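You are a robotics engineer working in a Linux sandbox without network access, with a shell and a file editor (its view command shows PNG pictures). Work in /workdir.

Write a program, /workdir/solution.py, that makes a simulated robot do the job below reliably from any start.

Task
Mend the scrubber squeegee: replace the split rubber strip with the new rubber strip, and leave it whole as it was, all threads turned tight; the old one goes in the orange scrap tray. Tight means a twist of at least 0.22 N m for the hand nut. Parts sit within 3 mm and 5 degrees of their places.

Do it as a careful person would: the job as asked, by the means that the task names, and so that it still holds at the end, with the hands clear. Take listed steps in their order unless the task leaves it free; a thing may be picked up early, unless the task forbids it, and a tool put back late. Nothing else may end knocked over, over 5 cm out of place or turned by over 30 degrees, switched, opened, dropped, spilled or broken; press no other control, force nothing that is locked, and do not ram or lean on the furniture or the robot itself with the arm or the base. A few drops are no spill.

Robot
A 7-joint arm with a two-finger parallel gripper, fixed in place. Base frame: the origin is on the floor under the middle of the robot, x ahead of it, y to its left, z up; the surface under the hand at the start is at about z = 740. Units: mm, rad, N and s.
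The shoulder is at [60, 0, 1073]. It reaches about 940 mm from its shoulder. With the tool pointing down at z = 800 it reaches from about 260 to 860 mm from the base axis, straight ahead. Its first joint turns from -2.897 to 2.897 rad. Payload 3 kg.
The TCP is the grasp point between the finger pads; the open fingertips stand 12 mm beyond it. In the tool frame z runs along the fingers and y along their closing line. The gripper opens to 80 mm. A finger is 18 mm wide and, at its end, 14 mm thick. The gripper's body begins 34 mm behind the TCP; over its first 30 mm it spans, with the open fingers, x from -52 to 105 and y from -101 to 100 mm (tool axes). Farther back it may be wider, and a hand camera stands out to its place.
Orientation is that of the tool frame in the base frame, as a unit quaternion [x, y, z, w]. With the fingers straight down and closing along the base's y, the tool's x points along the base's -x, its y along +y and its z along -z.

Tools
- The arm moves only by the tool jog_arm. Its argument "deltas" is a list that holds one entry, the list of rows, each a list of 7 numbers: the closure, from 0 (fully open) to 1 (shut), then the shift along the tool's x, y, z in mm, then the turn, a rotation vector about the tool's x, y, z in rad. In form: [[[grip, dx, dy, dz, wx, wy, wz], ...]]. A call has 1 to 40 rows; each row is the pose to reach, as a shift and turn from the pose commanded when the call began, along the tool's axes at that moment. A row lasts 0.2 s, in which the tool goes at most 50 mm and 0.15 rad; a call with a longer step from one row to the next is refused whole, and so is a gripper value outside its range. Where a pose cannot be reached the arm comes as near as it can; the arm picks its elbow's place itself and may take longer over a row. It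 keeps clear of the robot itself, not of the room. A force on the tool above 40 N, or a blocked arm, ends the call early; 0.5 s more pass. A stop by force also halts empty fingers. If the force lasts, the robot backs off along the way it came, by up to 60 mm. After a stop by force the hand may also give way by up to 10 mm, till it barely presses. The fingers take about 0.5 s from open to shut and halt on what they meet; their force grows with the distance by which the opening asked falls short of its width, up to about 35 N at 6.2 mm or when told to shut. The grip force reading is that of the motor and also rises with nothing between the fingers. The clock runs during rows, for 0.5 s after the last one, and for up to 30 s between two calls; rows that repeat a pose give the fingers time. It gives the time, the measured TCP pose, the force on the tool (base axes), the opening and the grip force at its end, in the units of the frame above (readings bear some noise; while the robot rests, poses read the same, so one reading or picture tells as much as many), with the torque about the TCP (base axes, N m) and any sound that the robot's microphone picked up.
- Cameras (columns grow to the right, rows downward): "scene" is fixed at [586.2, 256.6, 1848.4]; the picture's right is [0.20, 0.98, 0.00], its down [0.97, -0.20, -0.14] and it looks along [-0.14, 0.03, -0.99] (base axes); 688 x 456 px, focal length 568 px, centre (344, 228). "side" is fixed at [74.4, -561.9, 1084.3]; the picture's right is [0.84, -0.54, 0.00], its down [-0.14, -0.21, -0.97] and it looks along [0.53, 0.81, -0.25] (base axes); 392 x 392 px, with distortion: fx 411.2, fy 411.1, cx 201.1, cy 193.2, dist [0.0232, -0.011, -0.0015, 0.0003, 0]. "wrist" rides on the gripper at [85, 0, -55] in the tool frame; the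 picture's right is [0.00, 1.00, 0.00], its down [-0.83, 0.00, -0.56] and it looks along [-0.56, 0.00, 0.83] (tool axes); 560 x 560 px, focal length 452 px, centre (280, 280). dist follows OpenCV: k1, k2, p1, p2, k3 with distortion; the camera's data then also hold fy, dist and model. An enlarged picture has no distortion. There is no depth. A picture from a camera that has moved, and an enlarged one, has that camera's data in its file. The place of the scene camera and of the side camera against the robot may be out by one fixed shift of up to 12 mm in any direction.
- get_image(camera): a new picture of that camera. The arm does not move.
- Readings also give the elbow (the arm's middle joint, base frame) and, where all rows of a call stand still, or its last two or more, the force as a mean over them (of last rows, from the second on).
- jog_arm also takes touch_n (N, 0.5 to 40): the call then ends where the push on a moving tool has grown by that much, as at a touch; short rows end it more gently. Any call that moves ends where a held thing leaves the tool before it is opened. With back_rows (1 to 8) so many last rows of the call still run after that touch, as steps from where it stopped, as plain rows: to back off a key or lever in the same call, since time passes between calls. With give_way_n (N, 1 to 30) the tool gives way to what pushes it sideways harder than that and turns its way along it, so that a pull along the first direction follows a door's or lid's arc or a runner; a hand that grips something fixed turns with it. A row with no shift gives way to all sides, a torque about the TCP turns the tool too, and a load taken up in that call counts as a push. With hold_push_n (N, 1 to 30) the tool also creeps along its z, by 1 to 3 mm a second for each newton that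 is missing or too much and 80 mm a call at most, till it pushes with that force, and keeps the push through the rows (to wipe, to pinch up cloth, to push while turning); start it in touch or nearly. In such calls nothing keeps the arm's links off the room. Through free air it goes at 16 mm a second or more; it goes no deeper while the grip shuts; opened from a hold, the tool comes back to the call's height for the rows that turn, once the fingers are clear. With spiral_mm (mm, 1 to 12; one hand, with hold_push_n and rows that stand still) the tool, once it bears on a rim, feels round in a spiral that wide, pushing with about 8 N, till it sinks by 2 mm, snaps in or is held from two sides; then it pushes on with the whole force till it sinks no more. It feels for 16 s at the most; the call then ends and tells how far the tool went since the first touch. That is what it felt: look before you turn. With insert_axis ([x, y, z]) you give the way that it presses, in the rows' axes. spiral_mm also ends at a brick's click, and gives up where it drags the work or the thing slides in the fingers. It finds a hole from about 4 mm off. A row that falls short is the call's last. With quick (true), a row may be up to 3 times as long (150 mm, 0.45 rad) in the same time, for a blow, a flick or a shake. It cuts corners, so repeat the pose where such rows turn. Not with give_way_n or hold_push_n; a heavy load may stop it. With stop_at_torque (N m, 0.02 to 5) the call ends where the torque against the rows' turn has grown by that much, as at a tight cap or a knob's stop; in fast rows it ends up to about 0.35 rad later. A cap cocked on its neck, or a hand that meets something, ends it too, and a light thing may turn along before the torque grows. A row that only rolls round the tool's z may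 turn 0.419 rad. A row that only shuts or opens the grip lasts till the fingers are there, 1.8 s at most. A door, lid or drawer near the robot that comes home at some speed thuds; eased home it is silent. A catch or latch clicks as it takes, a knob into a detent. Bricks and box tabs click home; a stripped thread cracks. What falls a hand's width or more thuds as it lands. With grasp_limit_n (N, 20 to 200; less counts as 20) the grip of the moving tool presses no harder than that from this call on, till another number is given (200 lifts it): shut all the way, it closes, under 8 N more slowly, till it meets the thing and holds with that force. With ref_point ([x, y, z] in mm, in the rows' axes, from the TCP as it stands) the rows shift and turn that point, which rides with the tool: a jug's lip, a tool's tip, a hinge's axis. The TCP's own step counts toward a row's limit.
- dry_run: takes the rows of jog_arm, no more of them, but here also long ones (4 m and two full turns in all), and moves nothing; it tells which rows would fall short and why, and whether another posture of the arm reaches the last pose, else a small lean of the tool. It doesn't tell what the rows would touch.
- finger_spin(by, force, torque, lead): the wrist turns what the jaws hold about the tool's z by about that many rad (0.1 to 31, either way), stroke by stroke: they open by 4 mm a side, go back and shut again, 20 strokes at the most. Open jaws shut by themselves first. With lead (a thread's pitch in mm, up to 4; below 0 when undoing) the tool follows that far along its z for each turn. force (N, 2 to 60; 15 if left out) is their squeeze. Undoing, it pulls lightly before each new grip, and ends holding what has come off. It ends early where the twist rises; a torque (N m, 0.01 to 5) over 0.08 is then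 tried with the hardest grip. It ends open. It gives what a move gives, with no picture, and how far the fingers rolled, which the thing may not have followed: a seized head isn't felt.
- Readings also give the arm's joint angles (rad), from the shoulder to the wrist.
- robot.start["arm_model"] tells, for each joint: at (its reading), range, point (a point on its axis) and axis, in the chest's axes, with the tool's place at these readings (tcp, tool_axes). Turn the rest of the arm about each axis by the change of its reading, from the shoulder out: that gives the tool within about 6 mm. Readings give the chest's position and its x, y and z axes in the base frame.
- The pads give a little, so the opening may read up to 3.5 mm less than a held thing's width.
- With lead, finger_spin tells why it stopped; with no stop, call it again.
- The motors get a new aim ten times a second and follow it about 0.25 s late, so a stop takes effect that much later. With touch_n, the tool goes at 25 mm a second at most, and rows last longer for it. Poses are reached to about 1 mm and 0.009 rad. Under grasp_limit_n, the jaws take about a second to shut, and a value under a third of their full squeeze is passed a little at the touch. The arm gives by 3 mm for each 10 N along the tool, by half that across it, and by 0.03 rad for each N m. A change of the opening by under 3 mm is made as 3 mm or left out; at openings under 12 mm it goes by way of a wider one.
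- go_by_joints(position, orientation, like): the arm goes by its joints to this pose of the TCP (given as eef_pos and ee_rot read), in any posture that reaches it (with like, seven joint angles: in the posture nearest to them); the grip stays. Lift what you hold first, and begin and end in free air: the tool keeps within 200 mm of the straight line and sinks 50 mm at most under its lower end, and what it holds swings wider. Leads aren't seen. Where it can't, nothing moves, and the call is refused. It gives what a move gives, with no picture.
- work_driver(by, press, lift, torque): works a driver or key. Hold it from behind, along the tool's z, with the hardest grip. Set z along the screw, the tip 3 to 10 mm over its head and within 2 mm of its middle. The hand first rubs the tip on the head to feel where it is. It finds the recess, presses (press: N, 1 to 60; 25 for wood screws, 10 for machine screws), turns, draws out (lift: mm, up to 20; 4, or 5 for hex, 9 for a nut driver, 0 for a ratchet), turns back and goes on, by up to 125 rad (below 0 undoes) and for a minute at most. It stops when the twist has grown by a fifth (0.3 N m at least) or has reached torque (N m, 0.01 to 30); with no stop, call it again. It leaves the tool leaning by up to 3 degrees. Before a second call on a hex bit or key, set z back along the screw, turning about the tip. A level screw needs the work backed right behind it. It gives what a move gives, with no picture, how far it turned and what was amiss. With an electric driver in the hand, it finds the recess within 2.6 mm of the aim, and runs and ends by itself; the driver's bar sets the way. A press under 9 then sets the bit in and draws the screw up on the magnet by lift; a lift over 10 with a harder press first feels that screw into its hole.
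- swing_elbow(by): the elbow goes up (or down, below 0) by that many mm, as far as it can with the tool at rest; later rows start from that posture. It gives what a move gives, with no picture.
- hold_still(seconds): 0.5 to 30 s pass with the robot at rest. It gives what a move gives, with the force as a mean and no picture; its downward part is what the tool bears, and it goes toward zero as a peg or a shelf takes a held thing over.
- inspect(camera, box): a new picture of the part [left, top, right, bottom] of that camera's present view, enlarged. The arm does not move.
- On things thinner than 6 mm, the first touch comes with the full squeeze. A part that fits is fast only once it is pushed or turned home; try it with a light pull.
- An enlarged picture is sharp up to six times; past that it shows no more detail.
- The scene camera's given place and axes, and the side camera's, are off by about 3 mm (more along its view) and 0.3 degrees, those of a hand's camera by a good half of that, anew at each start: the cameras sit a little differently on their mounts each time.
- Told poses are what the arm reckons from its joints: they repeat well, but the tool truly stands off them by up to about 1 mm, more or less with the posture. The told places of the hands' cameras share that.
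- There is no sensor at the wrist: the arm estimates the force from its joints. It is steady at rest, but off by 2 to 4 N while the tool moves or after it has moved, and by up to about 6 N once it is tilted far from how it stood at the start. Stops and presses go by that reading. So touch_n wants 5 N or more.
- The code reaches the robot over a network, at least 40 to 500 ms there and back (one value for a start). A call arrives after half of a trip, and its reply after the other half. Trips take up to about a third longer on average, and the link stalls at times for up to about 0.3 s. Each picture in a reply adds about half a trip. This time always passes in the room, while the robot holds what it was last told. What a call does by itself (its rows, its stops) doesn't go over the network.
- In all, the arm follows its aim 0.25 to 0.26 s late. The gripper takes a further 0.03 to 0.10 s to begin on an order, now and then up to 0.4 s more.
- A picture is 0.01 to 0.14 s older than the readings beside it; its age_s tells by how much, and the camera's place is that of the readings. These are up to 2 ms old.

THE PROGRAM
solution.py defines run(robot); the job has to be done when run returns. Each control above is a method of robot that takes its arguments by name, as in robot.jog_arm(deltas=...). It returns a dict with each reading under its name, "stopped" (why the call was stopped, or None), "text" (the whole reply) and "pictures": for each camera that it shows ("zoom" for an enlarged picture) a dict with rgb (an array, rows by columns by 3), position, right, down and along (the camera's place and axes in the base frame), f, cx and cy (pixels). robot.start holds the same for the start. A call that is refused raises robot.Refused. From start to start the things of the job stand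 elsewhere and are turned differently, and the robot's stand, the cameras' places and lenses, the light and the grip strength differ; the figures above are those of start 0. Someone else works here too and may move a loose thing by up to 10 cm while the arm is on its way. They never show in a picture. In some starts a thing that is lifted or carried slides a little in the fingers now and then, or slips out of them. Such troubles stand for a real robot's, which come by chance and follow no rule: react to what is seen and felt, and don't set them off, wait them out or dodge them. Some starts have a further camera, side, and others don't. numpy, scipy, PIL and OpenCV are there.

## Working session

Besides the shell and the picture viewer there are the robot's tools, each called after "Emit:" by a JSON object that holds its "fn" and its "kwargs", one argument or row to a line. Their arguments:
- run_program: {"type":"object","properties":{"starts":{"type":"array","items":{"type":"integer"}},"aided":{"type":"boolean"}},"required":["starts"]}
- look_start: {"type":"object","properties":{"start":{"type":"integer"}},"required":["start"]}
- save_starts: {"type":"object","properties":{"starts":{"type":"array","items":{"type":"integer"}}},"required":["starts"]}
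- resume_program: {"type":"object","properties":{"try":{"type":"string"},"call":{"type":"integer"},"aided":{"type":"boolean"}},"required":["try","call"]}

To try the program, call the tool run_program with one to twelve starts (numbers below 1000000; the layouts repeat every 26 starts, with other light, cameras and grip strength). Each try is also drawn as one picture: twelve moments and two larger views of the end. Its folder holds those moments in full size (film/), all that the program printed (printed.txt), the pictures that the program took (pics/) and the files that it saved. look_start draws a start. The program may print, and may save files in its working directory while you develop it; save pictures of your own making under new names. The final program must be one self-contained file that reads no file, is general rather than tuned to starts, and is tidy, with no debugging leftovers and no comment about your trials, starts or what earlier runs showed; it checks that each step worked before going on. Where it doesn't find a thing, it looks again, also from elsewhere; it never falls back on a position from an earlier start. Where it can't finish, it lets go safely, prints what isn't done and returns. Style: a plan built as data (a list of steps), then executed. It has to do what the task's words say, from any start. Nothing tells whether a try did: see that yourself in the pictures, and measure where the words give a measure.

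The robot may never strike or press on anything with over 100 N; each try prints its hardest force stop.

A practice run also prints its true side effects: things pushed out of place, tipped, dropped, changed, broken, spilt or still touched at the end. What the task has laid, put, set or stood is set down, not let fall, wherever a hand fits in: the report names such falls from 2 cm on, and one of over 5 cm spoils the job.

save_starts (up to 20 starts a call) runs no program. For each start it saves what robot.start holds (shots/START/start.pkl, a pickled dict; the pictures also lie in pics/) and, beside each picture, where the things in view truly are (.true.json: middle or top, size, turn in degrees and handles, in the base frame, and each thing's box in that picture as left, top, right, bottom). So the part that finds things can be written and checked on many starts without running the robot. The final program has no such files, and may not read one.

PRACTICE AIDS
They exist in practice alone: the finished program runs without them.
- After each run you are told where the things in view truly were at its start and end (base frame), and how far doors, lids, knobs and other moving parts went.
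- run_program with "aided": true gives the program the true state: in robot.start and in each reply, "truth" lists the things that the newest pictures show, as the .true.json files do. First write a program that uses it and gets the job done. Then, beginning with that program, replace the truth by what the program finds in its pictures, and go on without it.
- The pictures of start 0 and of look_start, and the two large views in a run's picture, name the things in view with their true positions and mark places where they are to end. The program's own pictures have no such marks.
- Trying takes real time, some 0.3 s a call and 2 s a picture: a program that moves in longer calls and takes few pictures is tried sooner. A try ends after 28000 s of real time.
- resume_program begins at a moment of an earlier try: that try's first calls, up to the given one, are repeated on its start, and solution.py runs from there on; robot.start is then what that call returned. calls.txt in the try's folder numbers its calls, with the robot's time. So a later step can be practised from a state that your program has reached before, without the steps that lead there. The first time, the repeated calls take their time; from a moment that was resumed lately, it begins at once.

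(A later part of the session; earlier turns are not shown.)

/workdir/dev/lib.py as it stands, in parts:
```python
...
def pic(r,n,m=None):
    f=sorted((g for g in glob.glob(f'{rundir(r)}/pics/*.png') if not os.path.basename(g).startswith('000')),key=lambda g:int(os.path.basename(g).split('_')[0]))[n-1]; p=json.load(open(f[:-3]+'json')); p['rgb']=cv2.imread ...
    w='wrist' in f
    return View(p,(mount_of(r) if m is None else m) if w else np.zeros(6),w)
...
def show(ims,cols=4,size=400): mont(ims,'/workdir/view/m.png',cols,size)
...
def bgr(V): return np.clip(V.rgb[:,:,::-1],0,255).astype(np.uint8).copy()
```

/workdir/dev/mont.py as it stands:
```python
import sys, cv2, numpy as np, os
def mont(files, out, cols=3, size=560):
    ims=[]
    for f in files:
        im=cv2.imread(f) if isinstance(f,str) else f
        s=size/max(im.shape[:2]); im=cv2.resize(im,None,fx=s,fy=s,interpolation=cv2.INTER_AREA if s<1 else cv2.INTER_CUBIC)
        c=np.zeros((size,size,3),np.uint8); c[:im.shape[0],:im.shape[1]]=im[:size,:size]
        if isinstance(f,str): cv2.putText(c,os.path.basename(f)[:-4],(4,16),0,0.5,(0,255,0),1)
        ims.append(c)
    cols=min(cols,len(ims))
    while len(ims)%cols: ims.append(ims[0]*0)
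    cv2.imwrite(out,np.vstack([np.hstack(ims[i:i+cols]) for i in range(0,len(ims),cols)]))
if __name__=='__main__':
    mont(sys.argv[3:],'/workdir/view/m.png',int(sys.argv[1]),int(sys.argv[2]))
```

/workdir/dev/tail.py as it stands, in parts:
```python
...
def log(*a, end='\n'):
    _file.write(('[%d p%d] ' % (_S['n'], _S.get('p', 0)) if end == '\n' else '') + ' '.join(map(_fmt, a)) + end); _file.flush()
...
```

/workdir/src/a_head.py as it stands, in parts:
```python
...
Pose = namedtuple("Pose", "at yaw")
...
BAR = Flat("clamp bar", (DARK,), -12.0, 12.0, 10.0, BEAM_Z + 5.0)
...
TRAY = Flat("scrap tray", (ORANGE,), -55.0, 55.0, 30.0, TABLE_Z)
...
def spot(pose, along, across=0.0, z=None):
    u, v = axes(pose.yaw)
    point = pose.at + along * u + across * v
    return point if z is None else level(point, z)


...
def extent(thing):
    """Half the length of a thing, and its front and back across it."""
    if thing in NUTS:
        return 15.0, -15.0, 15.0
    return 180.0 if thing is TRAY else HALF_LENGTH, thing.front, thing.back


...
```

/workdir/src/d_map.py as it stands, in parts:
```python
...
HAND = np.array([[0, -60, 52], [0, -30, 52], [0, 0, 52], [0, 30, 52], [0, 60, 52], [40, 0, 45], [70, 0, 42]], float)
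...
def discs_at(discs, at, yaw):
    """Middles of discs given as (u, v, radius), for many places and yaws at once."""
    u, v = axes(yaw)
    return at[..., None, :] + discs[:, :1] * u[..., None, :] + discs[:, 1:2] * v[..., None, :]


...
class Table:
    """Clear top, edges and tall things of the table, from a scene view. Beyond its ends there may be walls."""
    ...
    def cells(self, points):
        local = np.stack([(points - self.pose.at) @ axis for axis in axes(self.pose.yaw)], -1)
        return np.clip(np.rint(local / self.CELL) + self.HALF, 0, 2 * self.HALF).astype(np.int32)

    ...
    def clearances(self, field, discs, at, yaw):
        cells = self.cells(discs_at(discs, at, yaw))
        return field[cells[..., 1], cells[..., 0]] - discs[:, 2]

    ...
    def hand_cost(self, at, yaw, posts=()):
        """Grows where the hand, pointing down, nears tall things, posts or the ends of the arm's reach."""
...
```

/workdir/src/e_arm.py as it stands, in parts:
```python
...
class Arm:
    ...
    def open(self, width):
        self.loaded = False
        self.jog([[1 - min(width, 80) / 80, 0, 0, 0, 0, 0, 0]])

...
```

Emit:
{"fn": "run_program", "kwargs": {
  "starts": [8,21,11,20,0,4],
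  "aided": true
}}

```text
start 8: the program ran to its end; ended at 1986 s after 1153 calls; force stops 2, the hardest at 40 N; side effects: none; picture: runs/061_start8/film.png
truly, at the start (base frame, mm): scrubber squeegee middle [366.0, -167.0, 771.0], turned -138.0 degrees; new rubber strip middle [685.0, 70.0, 756.0], turned 136.0 degrees; clamp bar middle [356.0, -157.0, 786.0], turned -138.0 degrees; hand nut middle [430.0, -90.0, 799.0], turned -138.0 degrees; hand nut middle [282.0, -225.0, 799.0], turned -138.0 degrees; split rubber strip middle [351.0, -152.0, 778.0], turned -138.0 degrees; orange scrap tray top [234.0, -413.0, 744.0], turned -128.0 degrees; squeegee leaflet middle [672.0, -350.0, 873.0], turned -154.0 degrees; scrap tray middle [234.0, -413.0, 755.0], turned -128.0 degrees
truly, at the end (base frame, mm): scrubber squeegee middle [367.0, -174.0, 771.0], turned -137.0 degrees; new rubber strip middle [353.0, -159.0, 778.0], turned -137.0 degrees; clamp bar middle [358.0, -165.0, 786.0], turned -137.0 degrees; hand nut middle [431.0, -96.0, 799.0], turned 28.0 degrees; hand nut middle [285.0, -232.0, 799.0], turned 93.0 degrees; split rubber strip middle [234.0, -414.0, 746.0], turned 142.0 degrees; orange scrap tray top [234.0, -413.0, 744.0], turned -128.0 degrees; scrap tray middle [234.0, -413.0, 755.0], turned -128.0 degrees
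lay the clamp bar on the studs: the hole of the clamp bar is not where it should be
lay the clamp bar on the studs: the hole of the clamp bar is not where it should be
lay the clamp bar on the studs: the hole of the clamp bar is not where it should be
lay the clamp bar on the studs: the hole of the clamp bar is not where it should be
lay the clamp bar on the studs: the hole of the clamp bar is not where it should be
lay the clamp bar on the studs: the hole of the clamp bar is not where it should be
lay the clamp bar on the studs: the hole of the clamp bar is not where it should be
screw the first hand nut on tight: the first hand nut has tipped in the fingers
screw the first hand nut on tight: stopped in row 1: the force on the tool passed its limit at 40 N (the readings are from after the stop); the commanded pose is now the measured one
screw the second hand nut on tight: the second hand nut has tipped in the fingers
The squeegee is mended.

start 21: the program ran to its end; ended at 1050 s after 655 calls; force stops 1, the hardest at 40 N; side effects: none; picture: runs/061_start21/film.png
truly, at the start (base frame, mm): scrubber squeegee middle [516.0, 242.0, 771.0], turned -98.0 degrees; new rubber strip middle [546.0, 550.0, 756.0], turned 172.0 degrees; clamp bar middle [502.0, 244.0, 786.0], turned -98.0 degrees; hand nut middle [516.0, 343.0, 799.0], turned -98.0 degrees; hand nut middle [488.0, 145.0, 799.0], turned -98.0 degrees; split rubber strip middle [495.0, 245.0, 778.0], turned -98.0 degrees; orange scrap tray top [571.0, -147.0, 744.0], turned -82.0 degrees; strip rest middle [546.0, 550.0, 747.0], turned 172.0 degrees
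truly, at the end (base frame, mm): scrubber squeegee middle [515.0, 233.0, 771.0], turned -99.0 degrees; new rubber strip middle [494.0, 236.0, 778.0], turned -99.0 degrees; clamp bar middle [501.0, 235.0, 786.0], turned -99.0 degrees; hand nut middle [517.0, 334.0, 799.0], turned 70.0 degrees; hand nut middle [486.0, 136.0, 799.0], turned 102.0 degrees; split rubber strip middle [571.0, -148.0, 746.0], turned -173.0 degrees; orange scrap tray top [571.0, -147.0, 744.0], turned -82.0 degrees; scrap tray middle [571.0, -147.0, 755.0], turned -82.0 degrees
take off the second hand nut: stopped in row 1: the force on the tool passed its limit at 40 N (the readings are from after the stop); the commanded pose is now the measured one
screw the first hand nut on tight: the part slipped out of the fingers
screw the first hand nut on tight: the first hand nut did not come to rest where it should
The squeegee is mended.

start 11: the program ran to its end; ended at 938 s after 577 calls; force stops 2, the hardest at 40 N; side effects: none; picture: runs/061_start11/film.png
truly, at the start (base frame, mm): scrubber squeegee middle [461.0, 211.0, 771.0], turned -107.0 degrees; new rubber strip middle [537.0, 512.0, 756.0], turned 163.0 degrees; clamp bar middle [448.0, 215.0, 786.0], turned -107.0 degrees; hand nut middle [477.0, 311.0, 799.0], turned -107.0 degrees; hand nut middle [419.0, 119.0, 799.0], turned -107.0 degrees; split rubber strip middle [441.0, 217.0, 778.0], turned -107.0 degrees; orange scrap tray top [487.0, -124.0, 744.0], turned -79.0 degrees; strip rest middle [537.0, 512.0, 747.0], turned 163.0 degrees
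truly, at the end (base frame, mm): scrubber squeegee middle [462.0, 214.0, 771.0], turned -107.0 degrees; new rubber strip middle [442.0, 221.0, 778.0], turned -107.0 degrees; clamp bar middle [450.0, 219.0, 786.0], turned -107.0 degrees; hand nut middle [479.0, 314.0, 799.0], turned 82.0 degrees; hand nut middle [419.0, 123.0, 799.0], turned -122.0 degrees; split rubber strip middle [487.0, -123.0, 746.0], turned -169.0 degrees; orange scrap tray top [487.0, -124.0, 744.0], turned -79.0 degrees
take off the second hand nut: stopped in row 12: the force on the tool passed its limit at 40 N (the readings are from after the stop); the commanded pose is now the measured one
screw the first hand nut on tight: the first hand nut has tipped in the fingers
The squeegee is mended.

start 20: the program ran to its end; ended at 1091 s after 637 calls; force stops 0; side effects: none; picture: runs/061_start20/film.png
truly, at the start (base frame, mm): scrubber squeegee middle [520.0, -144.0, 771.0], turned -143.0 degrees; new rubber strip middle [837.0, 68.0, 756.0], turned 127.0 degrees; clamp bar middle [512.0, -133.0, 786.0], turned -143.0 degrees; hand nut middle [592.0, -73.0, 799.0], turned -143.0 degrees; hand nut middle [432.0, -193.0, 799.0], turned -143.0 degrees; split rubber strip middle [507.0, -127.0, 778.0], turned -143.0 degrees; orange scrap tray top [421.0, -498.0, 744.0], turned -126.0 degrees
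truly, at the end (base frame, mm): scrubber squeegee middle [517.0, -145.0, 771.0], turned -144.0 degrees; new rubber strip middle [505.0, -128.0, 778.0], turned -144.0 degrees; clamp bar middle [510.0, -133.0, 786.0], turned -144.0 degrees; hand nut middle [590.0, -75.0, 799.0], turned -19.0 degrees; hand nut middle [428.0, -192.0, 799.0], turned -57.0 degrees; split rubber strip middle [422.0, -497.0, 746.0], turned 144.0 degrees; orange scrap tray top [421.0, -498.0, 744.0], turned -126.0 degrees; scrap tray middle [421.0, -498.0, 755.0], turned -126.0 degrees
take off the clamp bar: the part slipped out of the fingers
screw the second hand nut on tight: the nut is not where it should be
screw the second hand nut on tight: the second hand nut has tipped in the fingers
The squeegee is mended.

start 0: the program ran to its end; ended at 1076 s after 572 calls; force stops 2, the hardest at 40 N; side effects: none; picture: runs/061_start0/film.png
truly, at the start (base frame, mm): scrubber squeegee middle [533.0, 234.0, 771.0], turned -86.0 degrees; new rubber strip middle [486.0, 626.0, 756.0], turned -177.0 degrees; clamp bar middle [519.0, 233.0, 786.0], turned -86.0 degrees; hand nut middle [512.0, 332.0, 799.0], turned -86.0 degrees; hand nut middle [526.0, 133.0, 799.0], turned -86.0 degrees; split rubber strip middle [511.0, 232.0, 778.0], turned -86.0 degrees; orange scrap tray top [524.0, -58.0, 744.0], turned -96.0 degrees
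truly, at the end (base frame, mm): scrubber squeegee middle [534.0, 236.0, 771.0], turned -87.0 degrees; new rubber strip middle [513.0, 235.0, 778.0], turned -87.0 degrees; clamp bar middle [521.0, 235.0, 786.0], turned -87.0 degrees; hand nut middle [514.0, 335.0, 799.0], turned 95.0 degrees; hand nut middle [525.0, 135.0, 799.0], turned 171.0 degrees; split rubber strip middle [526.0, -56.0, 746.0], turned 174.0 degrees; orange scrap tray top [524.0, -58.0, 744.0], turned -96.0 degrees
take off the clamp bar: stopped in row 1: the force on the tool passed its limit at 40 N (the readings are from after the stop); the commanded pose is now the measured one
screw the first hand nut on tight: stopped in row 9: the force on the tool passed its limit at 40 N (the readings are from after the stop); the commanded pose is now the measured one
screw the second hand nut on tight: the second hand nut has tipped in the fingers
The squeegee is mended.

start 4: the program ran to its end; ended at 1120 s after 593 calls; force stops 1, the hardest at 43 N; side effects: none; picture: runs/061_start4/film.png
truly, at the start (base frame, mm): scrubber squeegee middle [465.0, 328.0, 771.0], turned -106.0 degrees; new rubber strip middle [462.0, 553.0, 756.0], turned 162.0 degrees; clamp bar middle [452.0, 332.0, 786.0], turned -106.0 degrees; hand nut middle [479.0, 428.0, 799.0], turned -106.0 degrees; hand nut middle [425.0, 236.0, 799.0], turned -106.0 degrees; split rubber strip middle [445.0, 334.0, 778.0], turned -106.0 degrees; orange scrap tray top [556.0, -94.0, 744.0], turned -75.0 degrees
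truly, at the end (base frame, mm): scrubber squeegee middle [466.0, 330.0, 771.0], turned -107.0 degrees; new rubber strip middle [446.0, 336.0, 778.0], turned -107.0 degrees; clamp bar middle [453.0, 335.0, 786.0], turned -107.0 degrees; hand nut middle [482.0, 430.0, 799.0], turned 29.0 degrees; hand nut middle [424.0, 238.0, 799.0], turned -114.0 degrees; split rubber strip middle [556.0, -93.0, 746.0], turned -165.0 degrees; orange scrap tray top [556.0, -94.0, 744.0], turned -75.0 degrees; scrap tray middle [556.0, -94.0, 755.0], turned -75.0 degrees
take off the second hand nut: stopped in row 15: the force on the tool passed its limit at 43 N (the readings are from after the stop); the commanded pose is now the measured one
The squeegee is mended.
```

```bash
cd /workdir; for d in runs/061_start*; do echo "== $d"; grep 'MOVED\| park \|STOP\|TROUBLE\|KEY' $d/log.txt | cut -c1-170 | head -24; done
```

```text
== runs/061_start0
[71 p18]   park [652.87 50.91 755. ] -135.60 [192. 120. 15.] 207.56
[71 p18]   MOVED first hand nut [131.98 24.56 0. ] 729.91 0.00
[129 p24] KEY out of reach, approached as far as the arm can row 1
[131 p25]   park [598.64 455.94 755. ] -175.60 [-216. 96. 15.] 151.59
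[131 p25]   MOVED second hand nut [34.96 92.31 0. ] 793.91 -2.29
[153 p29]   park [388.65 213.12 755. ] -85.54 [ 11.8 -132.34 15. ] 148.84
[153 p29]   MOVED clamp bar [ -65.81 -171.56 0. ] 272.12 13.75
[159 p29] STOP stopped in row 1: the force on the tool passed its limit at 40 N (the readings are from after the stop); the commanded pose is now the measured one [312.9 
[159 p29] TROUBLE <run_path>.Trouble: stopped in row 1: the force on the tool passed its limit at 40 N (the readings are from after the stop); the commanded pose is now t
[246 p51] KEY out of reach, approached as far as the arm can row 1
[251 p52] KEY out of reach, approached as far as the arm can row 1
[255 p53] KEY out of reach, approached as far as the arm can row 1
[302 p66] STOP stopped in row 9: the force on the tool passed its limit at 40 N (the readings are from after the stop); the commanded pose is now the measured one [817.6 
[302 p66] TROUBLE <run_path>.Trouble: stopped in row 9: the force on the tool passed its limit at 40 N (the readings are from after the stop); the commanded pose is now t
[448 p93] TROUBLE <run_path>.Trouble: the second hand nut has tipped in the fingers < carry_out screw_on_nut set_on_stud line_up match [ 1.44 11.59]
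[449 p93] KEY out of reach, approached as far as the arm can row 1
== runs/061_start11
[73 p18]   park [524.9 16.63 755. ] -187.03 [168. 132. 15.] 159.21
[73 p18]   MOVED first hand nut [-221.13 39.55 0. ] 250.13 16.04
[131 p25]   park [339.33 476.12 755. ] -197.03 [-216. -180. 15.] 251.93
[131 p25]   MOVED second hand nut [160.04 144.44 0. ] 760.45 0.00
[133 p25] STOP stopped in row 12: the force on the tool passed its limit at 40 N (the readings are from after the stop); the commanded pose is now the measured one [495.6
[133 p25] TROUBLE <run_path>.Trouble: stopped in row 12: the force on the tool passed its limit at 40 N (the readings are from after the stop); the commanded pose is now 
[134 p25]   park [346.36 499.07 755. ] -177.03 [-240. -180. 15.] 195.74
[158 p31]   park [344.28 287.4 755. ] -106.93 [ -36.09 -120.01 15. ] 202.36
[158 p31]   MOVED clamp bar [-44.53 -64.21 0. ] 362.32 0.00
[288 p67] STOP stopped in row 13: the force on the tool passed its limit at 40 N (the readings are from after the stop); the commanded pose is now the measured one [299.7
[298 p71] TROUBLE <run_path>.Trouble: the first hand nut has tipped in the fingers < carry_out screw_on_nut set_on_stud line_up match [0.75 5.92]
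== runs/061_start20
[73 p18]   park [ 522.24 -306.99 755. ] -232.90 [ 96. 144. 15.] 144.46
[73 p18]   MOVED first hand nut [-212.42 86.84 0. ] 333.15 0.00
[132 p25]   park [ 674.57 -191.76 755. ] -232.90 [-96. 144. 15.] 143.83
[132 p25]   MOVED second hand nut [186.81 64.39 0. ] 810.97 -8.02
[153 p29]   park [753.68 -58.5 755. ] -73.28 [-240.42 84.01 15. ] 505.64
[155 p29] STOP stopped in row 6: the held thing left the tool; the commanded pose is now the measured one [ 591.3 -108.8 840.2] [-1. -0.6 -1. ]
[155 p29] TROUBLE <run_path>.Trouble: the part slipped out of the fingers < carry_out take_off_bar park _set_down set_down travel go jog match [0.7 9.57]
[177 p35]   park [ 777.17 -129.18 755. ] -249.38 [-216. 156. 15.] 590.29
[332 p75] STOP stopped in row 3: it sank and bears again, or is held from two sides; the commanded pose is now the measured one [ 429.9 -194.7 810. ] [-1.5 1.5 0.3]
[458 p84] TROUBLE <run_path>.Unseen: the nut is not where it should be < carry_out screw_on_nut take see_nut match [1. 2.6]
[482 p89] KEY out of reach, approached as far as the arm can row 1
[486 p91] TROUBLE <run_path>.Trouble: the second hand nut has tipped in the fingers < carry_out screw_on_nut set_on_stud line_up match [1.34 9.93]
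== runs/061_start21
[81 p18]   park [538.67 -5.11 755. ] -188.09 [240. 72. 15.] 158.21
[81 p18]   MOVED first hand nut [-223.27 -53.68 0. ] 262.43 12.61
[143 p24] KEY out of reach, approached as far as the arm can row 1
[145 p25]   park [353.07 479.84 755. ] -198.09 [-216. -180. 15.] 225.55
[145 p25]   MOVED second hand nut [ -22.33 -218.22 0. ] 376.49 0.00
[150 p25] STOP stopped in row 1: the force on the tool passed its limit at 40 N (the readings are from after the stop); the commanded pose is now the measured one [330.7 
[150 p25] TROUBLE <run_path>.Trouble: stopped in row 1: the force on the tool passed its limit at 40 N (the readings are from after the stop); the commanded pose is now t
[168 p30]   park [374.48 197.01 755. ] -98.28 [ 59.92 -119.68 15. ] 188.70
[168 p30]   MOVED clamp bar [ 14.45 -176.86 0. ] 340.62 0.00
[200 p36] KEY out of reach, approached as far as the arm can row 1
[299 p65] STOP stopped in row 3: the held thing left the tool; the commanded pose is now the measured one [312.9 -58.3 839.6] [ 1. -1.4 -0.2]
[299 p65] TROUBLE <run_path>.Trouble: the part slipped out of the fingers < carry_out screw_on_nut set_on_stud look_from travel go jog match [1.05 9.87]
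[324 p70] TROUBLE <run_path>.Trouble: the first hand nut did not come to rest where it should < carry_out screw_on_nut retrieve _set_down set_down match [0.58 3.86]
[362 p76] KEY out of reach, approached as far as the arm can row 1
[365 p76] KEY out of reach, approached as far as the arm can row 1
[368 p76] KEY out of reach, approached as far as the arm can row 1
[371 p76] KEY out of reach, approached as far as the arm can row 1
[373 p76] KEY out of reach, approached as far as the arm can row 1
== runs/061_start4
[77 p18]   park [563.34 201.12 755. ] -195.65 [ 96. 144. 15.] 142.84
[77 p18]   MOVED first hand nut [-227.85 -21.89 0. ] 329.71 0.00
[137 p24] KEY out of reach, approached as far as the arm can row 1
[139 p25]   park [349.58 459.59 755. ] -195.31 [ -96. -132. 15.] 132.19
[139 p25]   MOVED second hand nut [104.43 204.41 0. ] 772.62 0.00
[141 p25] STOP stopped in row 15: the force on the tool passed its limit at 43 N (the readings are from after the stop); the commanded pose is now the measured one [460.4
[141 p25] TROUBLE <run_path>.Trouble: stopped in row 15: the force on the tool passed its limit at 43 N (the readings are from after the stop); the commanded pose is now 
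[142 p25]   park [352.75 471.17 755. ] -195.31 [-108. -132. 15.] 194.85
[167 p31]   park [528.44 113.07 755. ] -115.53 [191.68 132.19 15. ] 288.89
[167 p31]   MOVED clamp bar [-178.12 -124.1 0. ] 308.85 5.73
[473 p89] KEY out of reach, approached as far as the arm can row 1
== runs/061_start8
[71 p18]   park [ 375.01 -320.28 755. ] -207.51 [ 96. 132. 15.] 153.93
[71 p18]   MOVED first hand nut [-153.52 128.8 0. ] 251.14 16.04
[124 p25]   park [ 534.62 -189.94 755. ] -226.82 [-108. 144. 15.] 143.92
[124 p25]   MOVED second hand nut [-190.81 109.3 0. ] 294.90 3.44
[145 p29]   park [ 552.67 -157.73 755. ] -117.44 [-145.12 131.63 15. ] 395.50
[145 p29]   MOVED clamp bar [-141.78 -115.99 0. ] 439.44 0.00
[206 p42] KEY out of reach, approached as far as the arm can row 1
[209 p43] KEY out of reach, approached as far as the arm can row 1
[216 p46] KEY out of reach, approached as far as the arm can row 1
[218 p46] KEY out of reach, approached as far as the arm can row 1
[221 p46] KEY out of reach, approached as far as the arm can row 1
[225 p47] KEY out of reach, approached as far as the arm can row 1
[287 p61] TROUBLE <run_path>.Unseen: the hole of the clamp bar is not where it should be < carry_out lay_on line_up see_held see_hole match [0. 0.]
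[366 p78] TROUBLE <run_path>.Unseen: the hole of the clamp bar is not where it should be < carry_out lay_on line_up see_held see_hole match [0. 0.]
[445 p95] TROUBLE <run_path>.Unseen: the hole of the clamp bar is not where it should be < carry_out lay_on line_up see_held see_hole match [0. 0.]
[524 p112] TROUBLE <run_path>.Unseen: the hole of the clamp bar is not where it should be < carry_out lay_on line_up see_held see_hole match [0. 0.]
[603 p129] TROUBLE <run_path>.Unseen: the hole of the clamp bar is not where it should be < carry_out lay_on line_up see_held see_hole match [0. 0.]
[682 p146] TROUBLE <run_path>.Unseen: the hole of the clamp bar is not where it should be < carry_out lay_on line_up see_held see_hole match [0. 0.]
[761 p163] TROUBLE <run_path>.Unseen: the hole of the clamp bar is not where it should be < carry_out lay_on line_up see_held see_hole match [0. 0.]
[831 p176] STOP stopped in row 17: the force on the tool passed its limit at 40 N (the readings are from after the stop); the commanded pose is now the measured one [ 446
[884 p192] TROUBLE <run_path>.Trouble: the first hand nut has tipped in the fingers < carry_out screw_on_nut set_on_stud line_up match [0.94 7.26]
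0.14/0.0 0.09/0.0 0.19/0.0 0.28/0.0 0.07/0.0 0.12/0.0 -0.04/0.0 0.10/0.0 0.04/0.0 0.09/0.0 0.16/0.0 0.18/0.0 0.17/0.0 0.05/0.0 0.23/0.0 -0.03/0.0 0.14/0.0 0.18/0.0 0.15/0
[989 p207] TROUBLE <run_path>.Trouble: stopped in row 1: the force on the tool passed its limit at 40 N (the readings are from after the stop); the commanded pose is now 
[1036 p219] TROUBLE <run_path>.Trouble: the second hand nut has tipped in the fingers < carry_out screw_on_nut set_on_stud line_up match [1.04 8.46]
```

```bash
cd /workdir; sed -n '/STEP lay the clamp/,/^\[366 /p' runs/061_start8/log.txt | grep -v 'survey [nsf]' | cut -c1-170; echo; grep -B6 -A12 '^\[989 .*STOP\|/0.0.*STOP' runs/061_start8/log.txt | cut -c1-700 | grep -v survey; echo ; grep -B8 -A3 '^\[302 .*STOP' runs/061_start0/log.txt | cut -c1-250
```

```text
[224 p47] STEP lay the clamp bar on the studs
[225 p47] KEY out of reach, approached as far as the arm can row 1
[225 p47]     elbow raised 102.02 [-0.92 -0.11 0.36 2.98 0.15 0.27 -1.44] [-0.07 0.11 0.38] clock: 405.4 eef_pos: [322.8, -179.1, 840.5] ee_rot: [-0.362, 0.932, -0.001, 0
[229 p48]   survey clamp bar [ 428.03 -237.71 750. ] -125.69 0.97
[232 p49]   near clamp bar [ 430.87 -242.24 750. ] -127.07 1.00
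[235 p50]   flat [ 429.59 -239.02 749.52] [-126.08 0.59] [51 51 51 51]
[235 p50]   drag costs [ -34. 4416. 814. 349. 322. 429. 627. 72. 89. 363. 648.]
[235 p50]   grip cost 215.67
[242 p50]     T in hand clamp bar [39.11 0.54 8.26 0. ]
[249 p52]   set down short 0.30
[250 p52]     T clamp bar [ 572. -122. 745. -117. 0.]
[255 p53]   survey clamp bar [ 570.91 -120.47 750. ] -117.10 0.98
[258 p54]   near clamp bar [ 575.27 -125. 750. ] -118.47 1.00
[261 p55]   flat [ 572.47 -122.16 749.54] [-117.31 0.48] [51 51 51 51]
[261 p55]   drag costs [1660. 337. 705. 960. 3047. 4364. 5663. 6831. 2791. 1948. 1950.]
[261 p55]   press [ -0. -55. 0.] -20 -8 3 200.71
[266 p55]   touched 750.40 -199.77 105.56
[267 p55]     T clamp bar [ 524. -97. 745. -116. 0.]
[271 p56]   near clamp bar [524.05 -98.27 750. ] -116.16 1.00
[271 p56]   near clamp bar [523.81 -98.15 750.2 ] -116.16 1.00
[271 p56]   rough [523.81 -98.15 750.2 ] [-116.4 -0.48] [86 88 67 85]
[273 p57]   flat [524.32 -97.26 750.02] [-116.39 0.37] [71 71 61 71]
[273 p57]   drag costs [ 74. 1840. 298. 189. 721. 1061. 2024. 2741. 196. 225. 269.]
[273 p57]   grip cost 324.06
[279 p57]     T in hand clamp bar [19.03 -0.35 8.15 0. ]
[285 p60]   studs [[ 431. -91.27 802. ] [ 283.39 -226.17 802. ]] 199.97
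[287 p61] TROUBLE <run_path>.Unseen: the hole of the clamp bar is not where it should be < carry_out lay_on line_up see_held see_hole match [0. 0.]
[293 p62]   set down short 0.10
[294 p62]     T clamp bar [ 572. -122. 745. -117. 0.]
[299 p63]   survey clamp bar [ 569.55 -120.88 750. ] -116.75 0.98
[302 p64]   near clamp bar [ 574.41 -124.51 750. ] -118.13 1.00
[305 p65]   flat [ 572.46 -122.31 749.92] [-117.39 0.39] [51 51 50 50]
[305 p65]   drag costs [1837. 423. 796. 1065. 3209. 4783. 5866. 7273. 3155. 2025. 2017.]
[305 p65]   press [ 0. -55. 0.] -20 -8 3 311.21
[310 p65]   touched 750.20 -199.85 106.13
[311 p65]     T clamp bar [ 525. -97. 745. -115. 0.]
[315 p66]   near clamp bar [525.01 -98.77 750. ] -115.21 1.00
[315 p66]   near clamp bar [524.98 -98.75 750. ] -115.21 1.00
[315 p66]   rough [524.98 -98.75 750. ] [-115.21 -0. ] [89 89 66 84]
[317 p67]   flat [525.17 -98.29 749.93] [-115.4 0.34] [71 71 60 71]
[317 p67]   drag costs [ 176. 1289. 198. 201. 807. 1201. 2177. 2653. 327. 293. 350.]
[317 p67]   grip cost 426.03
[323 p67]     T in hand clamp bar [38.89 -0.13 7.83 0. ]
[328 p69]   set down short -0.33
[329 p69]     T clamp bar [ 572. -121. 745. -118. 0.]
[334 p70]   survey clamp bar [ 570. -120.02 750. ] -117.44 0.98
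[337 p71]   near clamp bar [ 574.33 -124.58 750. ] -118.81 0.99
[340 p72]   flat [ 572.63 -121.93 749.78] [-117.83 0.54] [51 51 50 50]
[340 p72]   drag costs [1680. 379. 695. 960. 3162. 4626. 5933. 7092. 3253. 1948. 1950.]
[340 p72]   press [ 0. -55. 0.] -40 -8 3 220.71
[345 p72]   touched 750.40 -219.21 99.44
[346 p72]     T clamp bar [ 527. -97. 745. -116. 0.]
[350 p73]   near clamp bar [527.17 -98.84 750. ] -116.34 1.00
[350 p73]   near clamp bar [527.36 -98.93 750. ] -116.34 1.00
[350 p73]   rough [527.36 -98.93 750. ] [-116.34 -0. ] [89 89 65 81]
[352 p74]   flat [526.69 -97.46 750.47] [-116.14 0.18] [71 71 49 65]
[352 p74]   drag costs [ 112. 1192. 290. 209. 794. 1161. 2133. 2670. 284. 293. 286.]
[352 p74]   grip cost 362.10
[364 p77]   studs [[ 430.77 -91.33 802. ] [ 283.75 -226.01 802. ]] 199.39
[366 p78] TROUBLE <run_path>.Unseen: the hole of the clamp bar is not where it should be < carry_out lay_on line_up see_held see_hole match [0. 0.]

[924 p203]   nut short [-0.45 0.11 -0.36]
[927 p203]     T new rubber strip [ 352. -156. 778. -136. 0.]
[946 p204]     T hand nut [ 285. -229. 800. 112. 0.]
[948 p205]   nut top [ 285.44 -229.77 809.35] [ 285.1 -228.7 807.2]
[953 p207]   nut top [ 285.68 -231.14 808.78] [ 285.6 -229.9 806.7]
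0.16/0.0 0.16/0.0 0.15/0.0 0.16/0.0 0.07/0.0 0.16/0.0 0.16/0.0 0.27/0.0 0.11/0.0 [965 p207]     T clamp bar [ 358. -162. 786. -135. 0.]
0.14/0.0 0.09/0.0 0.19/0.0 0.28/0.0 0.07/0.0 0.12/0.0 -0.04/0.0 0.10/0.0 0.04/0.0 0.09/0.0 0.16/0.0 0.18/0.0 0.17/0.0 0.05/0.0 0.23/0.0 -0.03/0.0 0.14/0.0 0.18/0.0 0.15/0.0 0.07/0.0 0.14/0.0 0.15/0.0 0.03/0.0 [989 p207] STOP stopped in row 1: the force on the tool passed its limit at 40 N (the readings are from after the stop); the commanded pose is now the measured one [ 285. -230.8 808.1] [-2.8 1. 1.8]
[989 p207] TROUBLE <run_path>.Trouble: stopped in row 1: the force on the tool passed its limit at 40 N (the readings are from after the stop); the commanded pose is now the measured one < carry_out screw_on_nut tighten shut jog match [1.33 8.44]
[998 p209]   near first hand nut [ 284.61 -231.25 808. ] 0.00 0.87
[1000 p210]   nut [ 285.29 -232.27 808. ] [ 285.33 -232.39 808.39]
0.29/0.0 0.33/0.0 0.33/0.0 [1008 p210] 
  tight 0.00 0.32
[1012 p211]   near first hand nut [ 285.61 -231.25 808. ] 0.00 0.89
[1014 p212]   nut [ 285.31 -232.29 808. ] [ 285.18 -232.39 808.54]
[1014 p212] STEP screw the second hand nut on tight

[289 p64]   threading 0.00 -0.00
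[291 p64]   laid short 0.26
[292 p64]     T clamp bar [521. 234. 786. -86. 0.]
[295 p65]   laid [0.68 0.05 0.46] [ 0.08 -0.24]
[295 p65] STEP screw the first hand nut on tight
[299 p66]   survey first hand nut [786.43 78.12 757. ] -135.60 0.90
[299 p66]   survey second hand nut [631.87 552.78 757. ] -175.60 0.90
[299 p66]   survey squeegee [520.04 234.8 740. ] -85.50 0.82
[302 p66] STOP stopped in row 9: the force on the tool passed its limit at 40 N (the readings are from after the stop); the commanded pose is now the measured one [817.6 112.7 844.1] [-5.6 -1. 0.9]
[302 p66]     T squeegee leaflet [792. 384. 873. -87. 0.]
[302 p66] TROUBLE <run_path>.Trouble: stopped in row 9: the force on the tool passed its limit at 40 N (the readings are from after the stop); the commanded pose is now the measured one < carry_out screw_on_nut grip_nut find_nut look_from travel go j
[306 p67]   survey first hand nut [786.43 78.12 757. ] -135.60 0.90
```

```bash
cd /workdir; sed -n '/^\[299 /,/^\[362 /p' runs/061_start21/log.txt | cut -c1-170
```

```text
[299 p65] STOP stopped in row 3: the held thing left the tool; the commanded pose is now the measured one [312.9 -58.3 839.6] [ 1. -1.4 -0.2]
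[299 p65]     T hand nut [391. -35. 757. -71. 64.]
[299 p65] TROUBLE <run_path>.Trouble: the part slipped out of the fingers < carry_out screw_on_nut set_on_stud look_from travel go jog match [1.05 9.87]
[300 p65]     T hand nut [402. -33. 756. -81. 90.]
[305 p66]   survey second hand nut [329.41 259.28 757. ] -198.09 0.90
[305 p66]   unseen first hand nut [337.11 -39.49 757. ] 171.85 0.50
[305 p66]   survey first hand nut [407.26 -36.41 757. ] 171.85 0.78
[305 p66]   survey squeegee [501.78 239.72 740. ] -97.93 0.86
[310 p68]   dropped nut [404.21 -34.22 756.56] [0. 0. 0.] 0.59 -170.42
[316 p68]     T in hand hand nut [ 2.66 -0.07 3.49 90. ]
[317 p69]   held first hand nut [ 0.33 1.1 12.34] [0.1 0.24 0. ]
[317 p69]   tipping spot [304.39 388.36 755. ] -150.42 [-120. -216. 15.] 498.64
[322 p70]   held first hand nut [ 0.33 1.06 12.38] [0.1 0.24 0. ]
[324 p70]   set down short -8.00
[324 p70] TROUBLE <run_path>.Trouble: the first hand nut did not come to rest where it should < carry_out screw_on_nut retrieve _set_down set_down match [0.58 3.86]
[329 p71]   held first hand nut [ 0.33 1.06 12.32] [0.1 0.24 0. ]
[331 p71]   set down short -8.00
[333 p71]     T hand nut [537. -6. 756. -98. 90.]
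[338 p72]   survey second hand nut [329.41 259.28 757. ] -198.09 0.89
[338 p72]   survey first hand nut [541.22 -9.46 757. ] 172.09 0.81
[338 p72]   survey squeegee [501.78 239.72 740. ] -97.93 0.87
[343 p74]   dropped nut [538.82 -7.71 756.36] [-10.71 12.36 23.67] 0.64 171.70
[349 p74]     T in hand hand nut [ 2.49 0.35 6.19 90. ]
[350 p75]   tipping spot [307.7 412.13 755. ] 201.70 [-144. -216. 15.] 539.79
[357 p76]   set down short 9.37
[358 p76]     T hand nut [306. 411. 756. -68. 90.]
[361 p76]     elbow [ 252.93 -141.34 150.9 ] [0.36 0.87 0.56 1.79 0.01 1.39 0.55]
[362 p76] KEY out of reach, approached as far as the arm can row 1
```

```bash
cd /workdir; python - <<'P'
import glob,re,numpy as np
rows=[]
for d in sorted(glob.glob('runs/0[3-6]*_start*')):
    try: t=open(d+'/log.txt').read()
    except: continue
    for seg in re.split(r'STEP ',t):
        if not seg.startswith('screw'): continue
        for part in re.split(r'(?<=tight [-0-9])',seg)[:-1]:
            tw=re.findall(r'(-?\d\.\d\d)/(\d\.\d)',part)
            if tw: rows.append((d[5:],[float(a) for a,b in tw],float(tw[-1][1])))
print(len(rows))
for d,tw,w in rows:
    idle=np.median(tw[:-4]) if len(tw)>12 else np.nan
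    if not abs(idle)<0.06 or len(tw)<13: print(d,len(tw),'idle %.2f'%idle,'first',tw[:5],'last',tw[-8:],w)
I=[np.median(tw[:-4]) for d,tw,w in rows if len(tw)>12]
print(np.percentile(I,[0,5,25,50,75,95,100]))
print(np.percentile([np.mean(tw[-4:]) for d,tw,w in rows],[0,5,25,50,75,95,100]))
for d,tw,w in rows[-6:]: print(d,tw)
P
```

```text
98
032_start26 38 idle -0.07 first [-0.07, -0.17, -0.06, -0.15, 0.12] last [-0.06, 0.07, 0.1, 0.01, 0.05, 0.22, 0.24, 0.75] 0.0
032_start26 37 idle -0.08 first [-0.06, 0.01, -0.16, -0.26, -0.15] last [-0.17, 0.0, -0.04, 0.09, -0.02, 0.16, 0.45, 0.38] 0.0
035_start27 69 idle 0.10 first [0.07, 0.01, 0.02, 0.02, 0.01] last [0.17, 0.11, 0.09, 0.17, 0.38, 0.52, 0.48, 0.69] 0.0
035_start27 70 idle 0.10 first [0.0, 0.05, 0.18, 0.1, -0.01] last [0.1, 0.0, 0.18, 0.25, 0.27, 0.47, 0.54, 0.89] 0.0
036_start117 68 idle 0.09 first [0.04, 0.12, 0.14, 0.11, 0.11] last [-0.04, 0.0, 0.1, 0.32, 0.2, 0.35, 0.48, 0.54] 0.0
036_start117 70 idle 0.08 first [0.05, 0.09, 0.11, 0.09, -0.02] last [0.25, 0.26, 0.2, 0.1, 0.23, 0.39, 0.49, 0.59] 0.0
036_start28 69 idle -0.16 first [0.02, -0.15, -0.18, -0.2, -0.15] last [-0.22, -0.13, 0.02, -0.15, -0.09, 0.23, 0.48, 0.19] 0.0
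036_start28 70 idle -0.15 first [-0.22, -0.3, -0.29, -0.24, -0.36] last [-0.08, -0.07, -0.12, 0.06, 0.05, 0.2, 0.25, 0.33] 0.0
038_start100 67 idle 0.10 first [0.14, 0.16, 0.13, 0.08, 0.0] last [0.15, 0.21, 0.12, 0.3, 0.37, 0.28, 0.51, 0.8] 0.4
038_start100 69 idle 0.10 first [0.06, 0.08, 0.06, 0.05, 0.1] last [0.2, 0.25, 0.2, 0.38, 0.39, 0.25, 0.51, 0.46] 0.0
038_start104 67 idle -0.07 first [-0.08, 0.03, -0.07, -0.07, -0.12] last [-0.05, 0.0, -0.11, 0.06, 0.27, 0.12, 0.46, 0.61] 0.0
038_start109 68 idle -0.07 first [-0.15, -0.08, -0.12, -0.14, -0.03] last [-0.01, 0.01, -0.02, 0.06, 0.19, 0.24, 0.3, 0.21] 0.0
038_start109 70 idle -0.07 first [-0.09, -0.17, -0.07, -0.09, -0.03] last [-0.05, -0.02, 0.07, 0.1, 0.31, 0.23, 0.21, 0.57] 0.1
038_start111 69 idle 0.12 first [0.14, 0.1, 0.1, 0.2, 0.16] last [0.21, 0.22, 0.3, 0.22, 0.15, 0.47, 0.5, 0.66] 0.0
038_start111 67 idle 0.07 first [-0.07, 0.19, 0.07, -0.02, 0.04] last [0.16, 0.15, 0.25, 0.17, 0.33, 0.39, 0.35, 0.43] 0.0
038_start112 68 idle 0.07 first [0.15, 0.09, -0.08, -0.07, -0.02] last [0.07, 0.19, 0.09, 0.19, 0.35, 0.39, 0.46, 0.45] 0.1
038_start112 68 idle 0.15 first [0.03, 0.01, 0.1, 0.17, 0.16] last [0.03, 0.2, 0.4, 0.26, 0.49, 0.44, 0.58, 0.6] 0.0
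043_start108 7 idle nan first [0.29, 0.11, 0.23, 0.01, 0.39] last [0.29, 0.11, 0.23, 0.01, 0.39, 0.37, 0.47] 0.0
056_start114 8 idle nan first [0.07, -0.19, 0.1, 0.17, 0.18] last [0.07, -0.19, 0.1, 0.17, 0.18, 0.43, 0.37, 0.8] 0.0
056_start118 70 idle -0.07 first [-0.17, -0.23, -0.29, -0.27, -0.27] last [0.07, -0.07, -0.03, 0.16, 0.32, 0.05, 0.33, 0.4] 0.0
056_start118 67 idle -0.11 first [-0.09, -0.03, -0.07, -0.07, -0.1] last [0.04, -0.07, 0.04, 0.11, 0.15, 0.23, 0.07, 0.39] 0.0
056_start119 37 idle 0.06 first [-0.01, 0.01, 0.16, 0.06, 0.07] last [0.05, 0.13, 0.17, 0.23, 0.33, 0.36, 0.5, 0.45] 0.0
056_start120 69 idle 0.10 first [0.14, 0.1, 0.15, 0.19, 0.01] last [0.21, 0.14, 0.11, 0.31, 0.38, 0.39, 0.47, 0.63] 0.4
056_start122 69 idle 0.13 first [0.13, 0.22, 0.02, 0.1, 0.17] last [0.31, 0.39, 0.3, 0.44, 0.41, 0.31, 0.51, 0.81] 0.0
056_start122 70 idle 0.07 first [-0.07, 0.17, -0.07, 0.06, 0.26] last [0.15, 0.13, 0.12, 0.38, 0.13, 0.3, 0.57, 0.61] 0.2
056_start124 69 idle -0.09 first [-0.18, -0.25, -0.13, -0.07, -0.07] last [0.06, -0.11, 0.14, -0.04, 0.08, 0.36, 0.17, 0.61] 0.3
060_start1 70 idle -0.14 first [-0.12, -0.19, -0.22, -0.17, -0.18] last [-0.07, 0.04, 0.02, 0.1, 0.02, 0.31, 0.2, 0.44] 0.0
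060_start1 69 idle -0.11 first [-0.14, -0.11, 0.01, -0.1, -0.12] last [0.04, -0.08, -0.06, 0.05, 0.19, 0.19, 0.18, 0.32] 0.0
060_start20 68 idle 0.21 first [0.19, 0.33, 0.13, 0.29, 0.01] last [0.36, 0.39, 0.26, 0.27, 0.47, 0.56, 0.73, 0.67] 0.0
060_start20 71 idle 0.19 first [0.26, 0.22, 0.3, 0.09, 0.11] last [0.24, 0.26, 0.51, 0.22, 0.46, 0.42, 0.66, 0.78] 0.0
060_start21 68 idle 0.07 first [0.07, 0.03, 0.14, 0.18, 0.18] last [0.05, 0.08, 0.2, 0.4, 0.21, 0.26, 0.42, 0.64] 0.0
060_start21 69 idle 0.09 first [0.03, -0.04, -0.05, 0.02, -0.04] last [0.1, 0.16, 0.13, 0.22, 0.27, 0.27, 0.51, 0.51] 0.0
060_start22 70 idle 0.09 first [0.02, 0.15, 0.09, 0.07, 0.19] last [0.09, 0.19, 0.21, 0.01, 0.33, 0.47, 0.4, 0.52] 0.0
060_start22 69 idle 0.10 first [0.11, 0.1, -0.01, -0.02, 0.24] last [0.15, 0.08, 0.23, 0.25, 0.2, 0.43, 0.5, 0.59] 0.0
060_start8 40 idle 0.11 first [0.01, 0.06, 0.18, 0.08, 0.07] last [0.2, 0.28, -0.02, -0.04, 0.41, 0.53, 0.7, 0.73] 0.0
061_start11 67 idle -0.06 first [-0.11, -0.1, -0.16, -0.09, -0.08] last [-0.18, -0.07, -0.02, 0.14, 0.03, 0.29, 0.3, 0.35] 0.0
061_start20 72 idle 0.21 first [0.15, 0.19, 0.19, 0.2, 0.26] last [0.22, 0.27, 0.26, 0.39, 0.41, 0.49, 0.51, 0.72] 0.0
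061_start20 69 idle 0.20 first [0.19, 0.13, 0.23, 0.23, 0.14] last [0.3, 0.11, 0.32, 0.53, 0.39, 0.52, 0.52, 0.59] 0.0
061_start21 68 idle 0.08 first [0.06, 0.07, 0.11, 0.04, 0.02] last [0.0, 0.15, 0.3, 0.14, 0.2, 0.43, 0.65, 0.56] 0.0
061_start21 69 idle 0.08 first [0.02, 0.19, -0.02, 0.02, -0.02] last [0.17, 0.13, -0.02, 0.1, -0.02, 0.28, 0.56, 0.73] 0.0
061_start8 35 idle 0.15 first [0.16, 0.16, 0.15, 0.16, 0.07] last [0.15, 0.07, 0.14, 0.15, 0.03, 0.29, 0.33, 0.33] 0.0
[-0.16    -0.095   -0.02     0.01     0.06625  0.15     0.215  ]
[0.2025   0.241375 0.3125   0.3675   0.41     0.52825  0.6075  ]
061_start21 [0.06, 0.07, 0.11, 0.04, 0.02, 0.12, 0.05, 0.08, 0.08, 0.07, 0.1, 0.04, 0.13, -0.08, -0.09, -0.08, 0.0, 0.07, 0.08, -0.07, 0.09, 0.11, 0.11, -0.05, 0.15, 0.18, 0.1, 0.17, 0.15, 0.07, -0.01, -0.07, 0.13, 0.14, -0.02, 0.12, 0.22, 0.2, 0.11, 0.04, 0.01, 0.05, -0.01, 0.1, -0.05, 0.04, 0.1, 0.06, -0.06, 0.09, 0.0, 0.08, 0.07, 0.01, 0.08, 0.09, 0.09, 0.22, 0.24, 0.14, 0.0, 0.15, 0.3, 0.14, 0.2, 0.43, 0.65, 0.56]
061_start21 [0.02, 0.19, -0.02, 0.02, -0.02, 0.09, 0.08, 0.17, 0.01, 0.07, 0.07, 0.12, 0.02, 0.1, 0.01, 0.06, 0.14, -0.02, 0.03, 0.08, -0.01, 0.07, 0.19, 0.13, 0.21, 0.13, 0.01, 0.02, 0.04, 0.08, 0.09, 0.02, 0.12, 0.12, 0.16, 0.15, 0.19, 0.17, 0.02, -0.02, 0.14, 0.08, 0.16, 0.1, 0.09, 0.08, 0.07, 0.0, 0.18, 0.14, 0.05, 0.23, 0.23, 0.15, 0.14, -0.07, -0.06, 0.06, 0.06, 0.01, 0.04, 0.17, 0.13, -0.02, 0.1, -0.02, 0.28, 0.56, 0.73]
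061_start4 [0.05, -0.11, -0.2, -0.09, -0.12, -0.02, -0.02, -0.11, -0.2, -0.03, -0.08, 0.13, 0.1, 0.03, 0.08, 0.06, 0.05, -0.14, -0.09, 0.04, -0.11, 0.19, -0.08, 0.04, 0.04, 0.02, 0.06, 0.16, 0.05, 0.03, -0.2, 0.02, -0.14, -0.08, -0.28, 0.01, -0.29, -0.13, -0.01, -0.11, -0.11, 0.04, 0.0, -0.1, -0.12, -0.05, 0.0, -0.08, -0.08, -0.02, -0.03, -0.15, -0.2, -0.01, -0.15, 0.13, -0.06, -0.01, -0.04, 0.13, 0.09, 0.07, 0.27, 0.2, 0.19, 0.35, 0.01, 0.47, 0.49]
061_start4 [-0.08, -0.04, 0.06, -0.09, -0.01, -0.04, 0.0, 0.07, -0.12, 0.05, 0.04, -0.08, -0.31, -0.14, -0.08, -0.21, 0.14, -0.08, -0.1, -0.13, -0.03, -0.23, -0.08, -0.19, -0.04, 0.1, 0.06, -0.07, -0.1, 0.02, 0.11, 0.0, 0.03, -0.07, -0.05, 0.0, 0.1, 0.05, 0.02, -0.01, 0.05, 0.04, -0.03, -0.03, 0.07, -0.17, 0.11, -0.1, 0.04, -0.05, 0.0, -0.15, 0.09, -0.11, -0.15, -0.11, -0.29, -0.14, -0.21, 0.0, 0.0, -0.04, -0.04, -0.03, 0.28, 0.2, 0.03, 0.1, 0.27, 0.75]
061_start8 [0.16, 0.16, 0.15, 0.16, 0.07, 0.16, 0.16, 0.27, 0.11, 0.14, 0.09, 0.19, 0.28, 0.07, 0.12, -0.04, 0.1, 0.04, 0.09, 0.16, 0.18, 0.17, 0.05, 0.23, -0.03, 0.14, 0.18, 0.15, 0.07, 0.14, 0.15, 0.03, 0.29, 0.33, 0.33]
061_start8 [0.15, 0.21, 0.03, -0.12, -0.18, -0.01, 0.11, 0.22, 0.09, 0.02, 0.04, 0.14, 0.06, 0.1, -0.11, 0.1, 0.15, 0.1, -0.05, 0.05, 0.03, 0.07, -0.04, 0.07, -0.02, 0.03, 0.05, 0.0, -0.01, 0.21, 0.08, 0.18, 0.2, 0.49, 0.42, 0.49]
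```

```bash
cd /workdir; sed -n '/^\[250 /,/^\[261 /p' runs/061_start8/log.txt | cut -c1-170; python - <<'P'
exec(open('/workdir/dev/lib.py').read())
V=pic((61,8),53)
print(V.on_hand)
sq=Pose(np.array([356,-158,740.]),np.radians(-137.5))
low=[(Pose(np.array([570.91,-120.47,750.]),np.radians(-117.1)),extent(BAR)),(Pose(np.array([234,-413,770.]),np.radians(-218)),extent(TRAY))]
T=Table(V,sq,low)
im=np.dstack([(T.clear>0)*255,(T.top>0)*120,(T.headroom<=0)*255]).astype(np.uint8)
g=spot(low[0][0],40)
for p in discs_at(HAND,g,np.array(low[0][0].yaw)): cv2.circle(im,T.cells(p).tolist(),2,(255,255,255),-1)
print(T.hand_cost(g,np.array(low[0][0].yaw)), T.clearances(T.headroom,HAND,g,np.array(low[0][0].yaw)))
show([bgr(V),im[::-1]],2,700)
P
```

```text
[250 p52]     T clamp bar [ 572. -122. 745. -117. 0.]
[255 p53]   survey first hand nut [ 213.25 -186.43 757. ] -207.51 0.91
[255 p53]   survey second hand nut [341.95 -82.53 757. ] -226.82 0.91
[255 p53]   survey clamp bar [ 570.91 -120.47 750. ] -117.10 0.98
[255 p53]   survey squeegee [ 356.22 -158.93 740. ] -137.22 0.91
[258 p54]   near clamp bar [ 575.27 -125. 750. ] -118.47 1.00
[261 p55]   flat [ 572.47 -122.16 749.54] [-117.31 0.48] [51 51 51 51]
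False
6623.941424818491 [ 55.86  25.51  -4.85 -34.42 -66.39   4.54   5.94]
```

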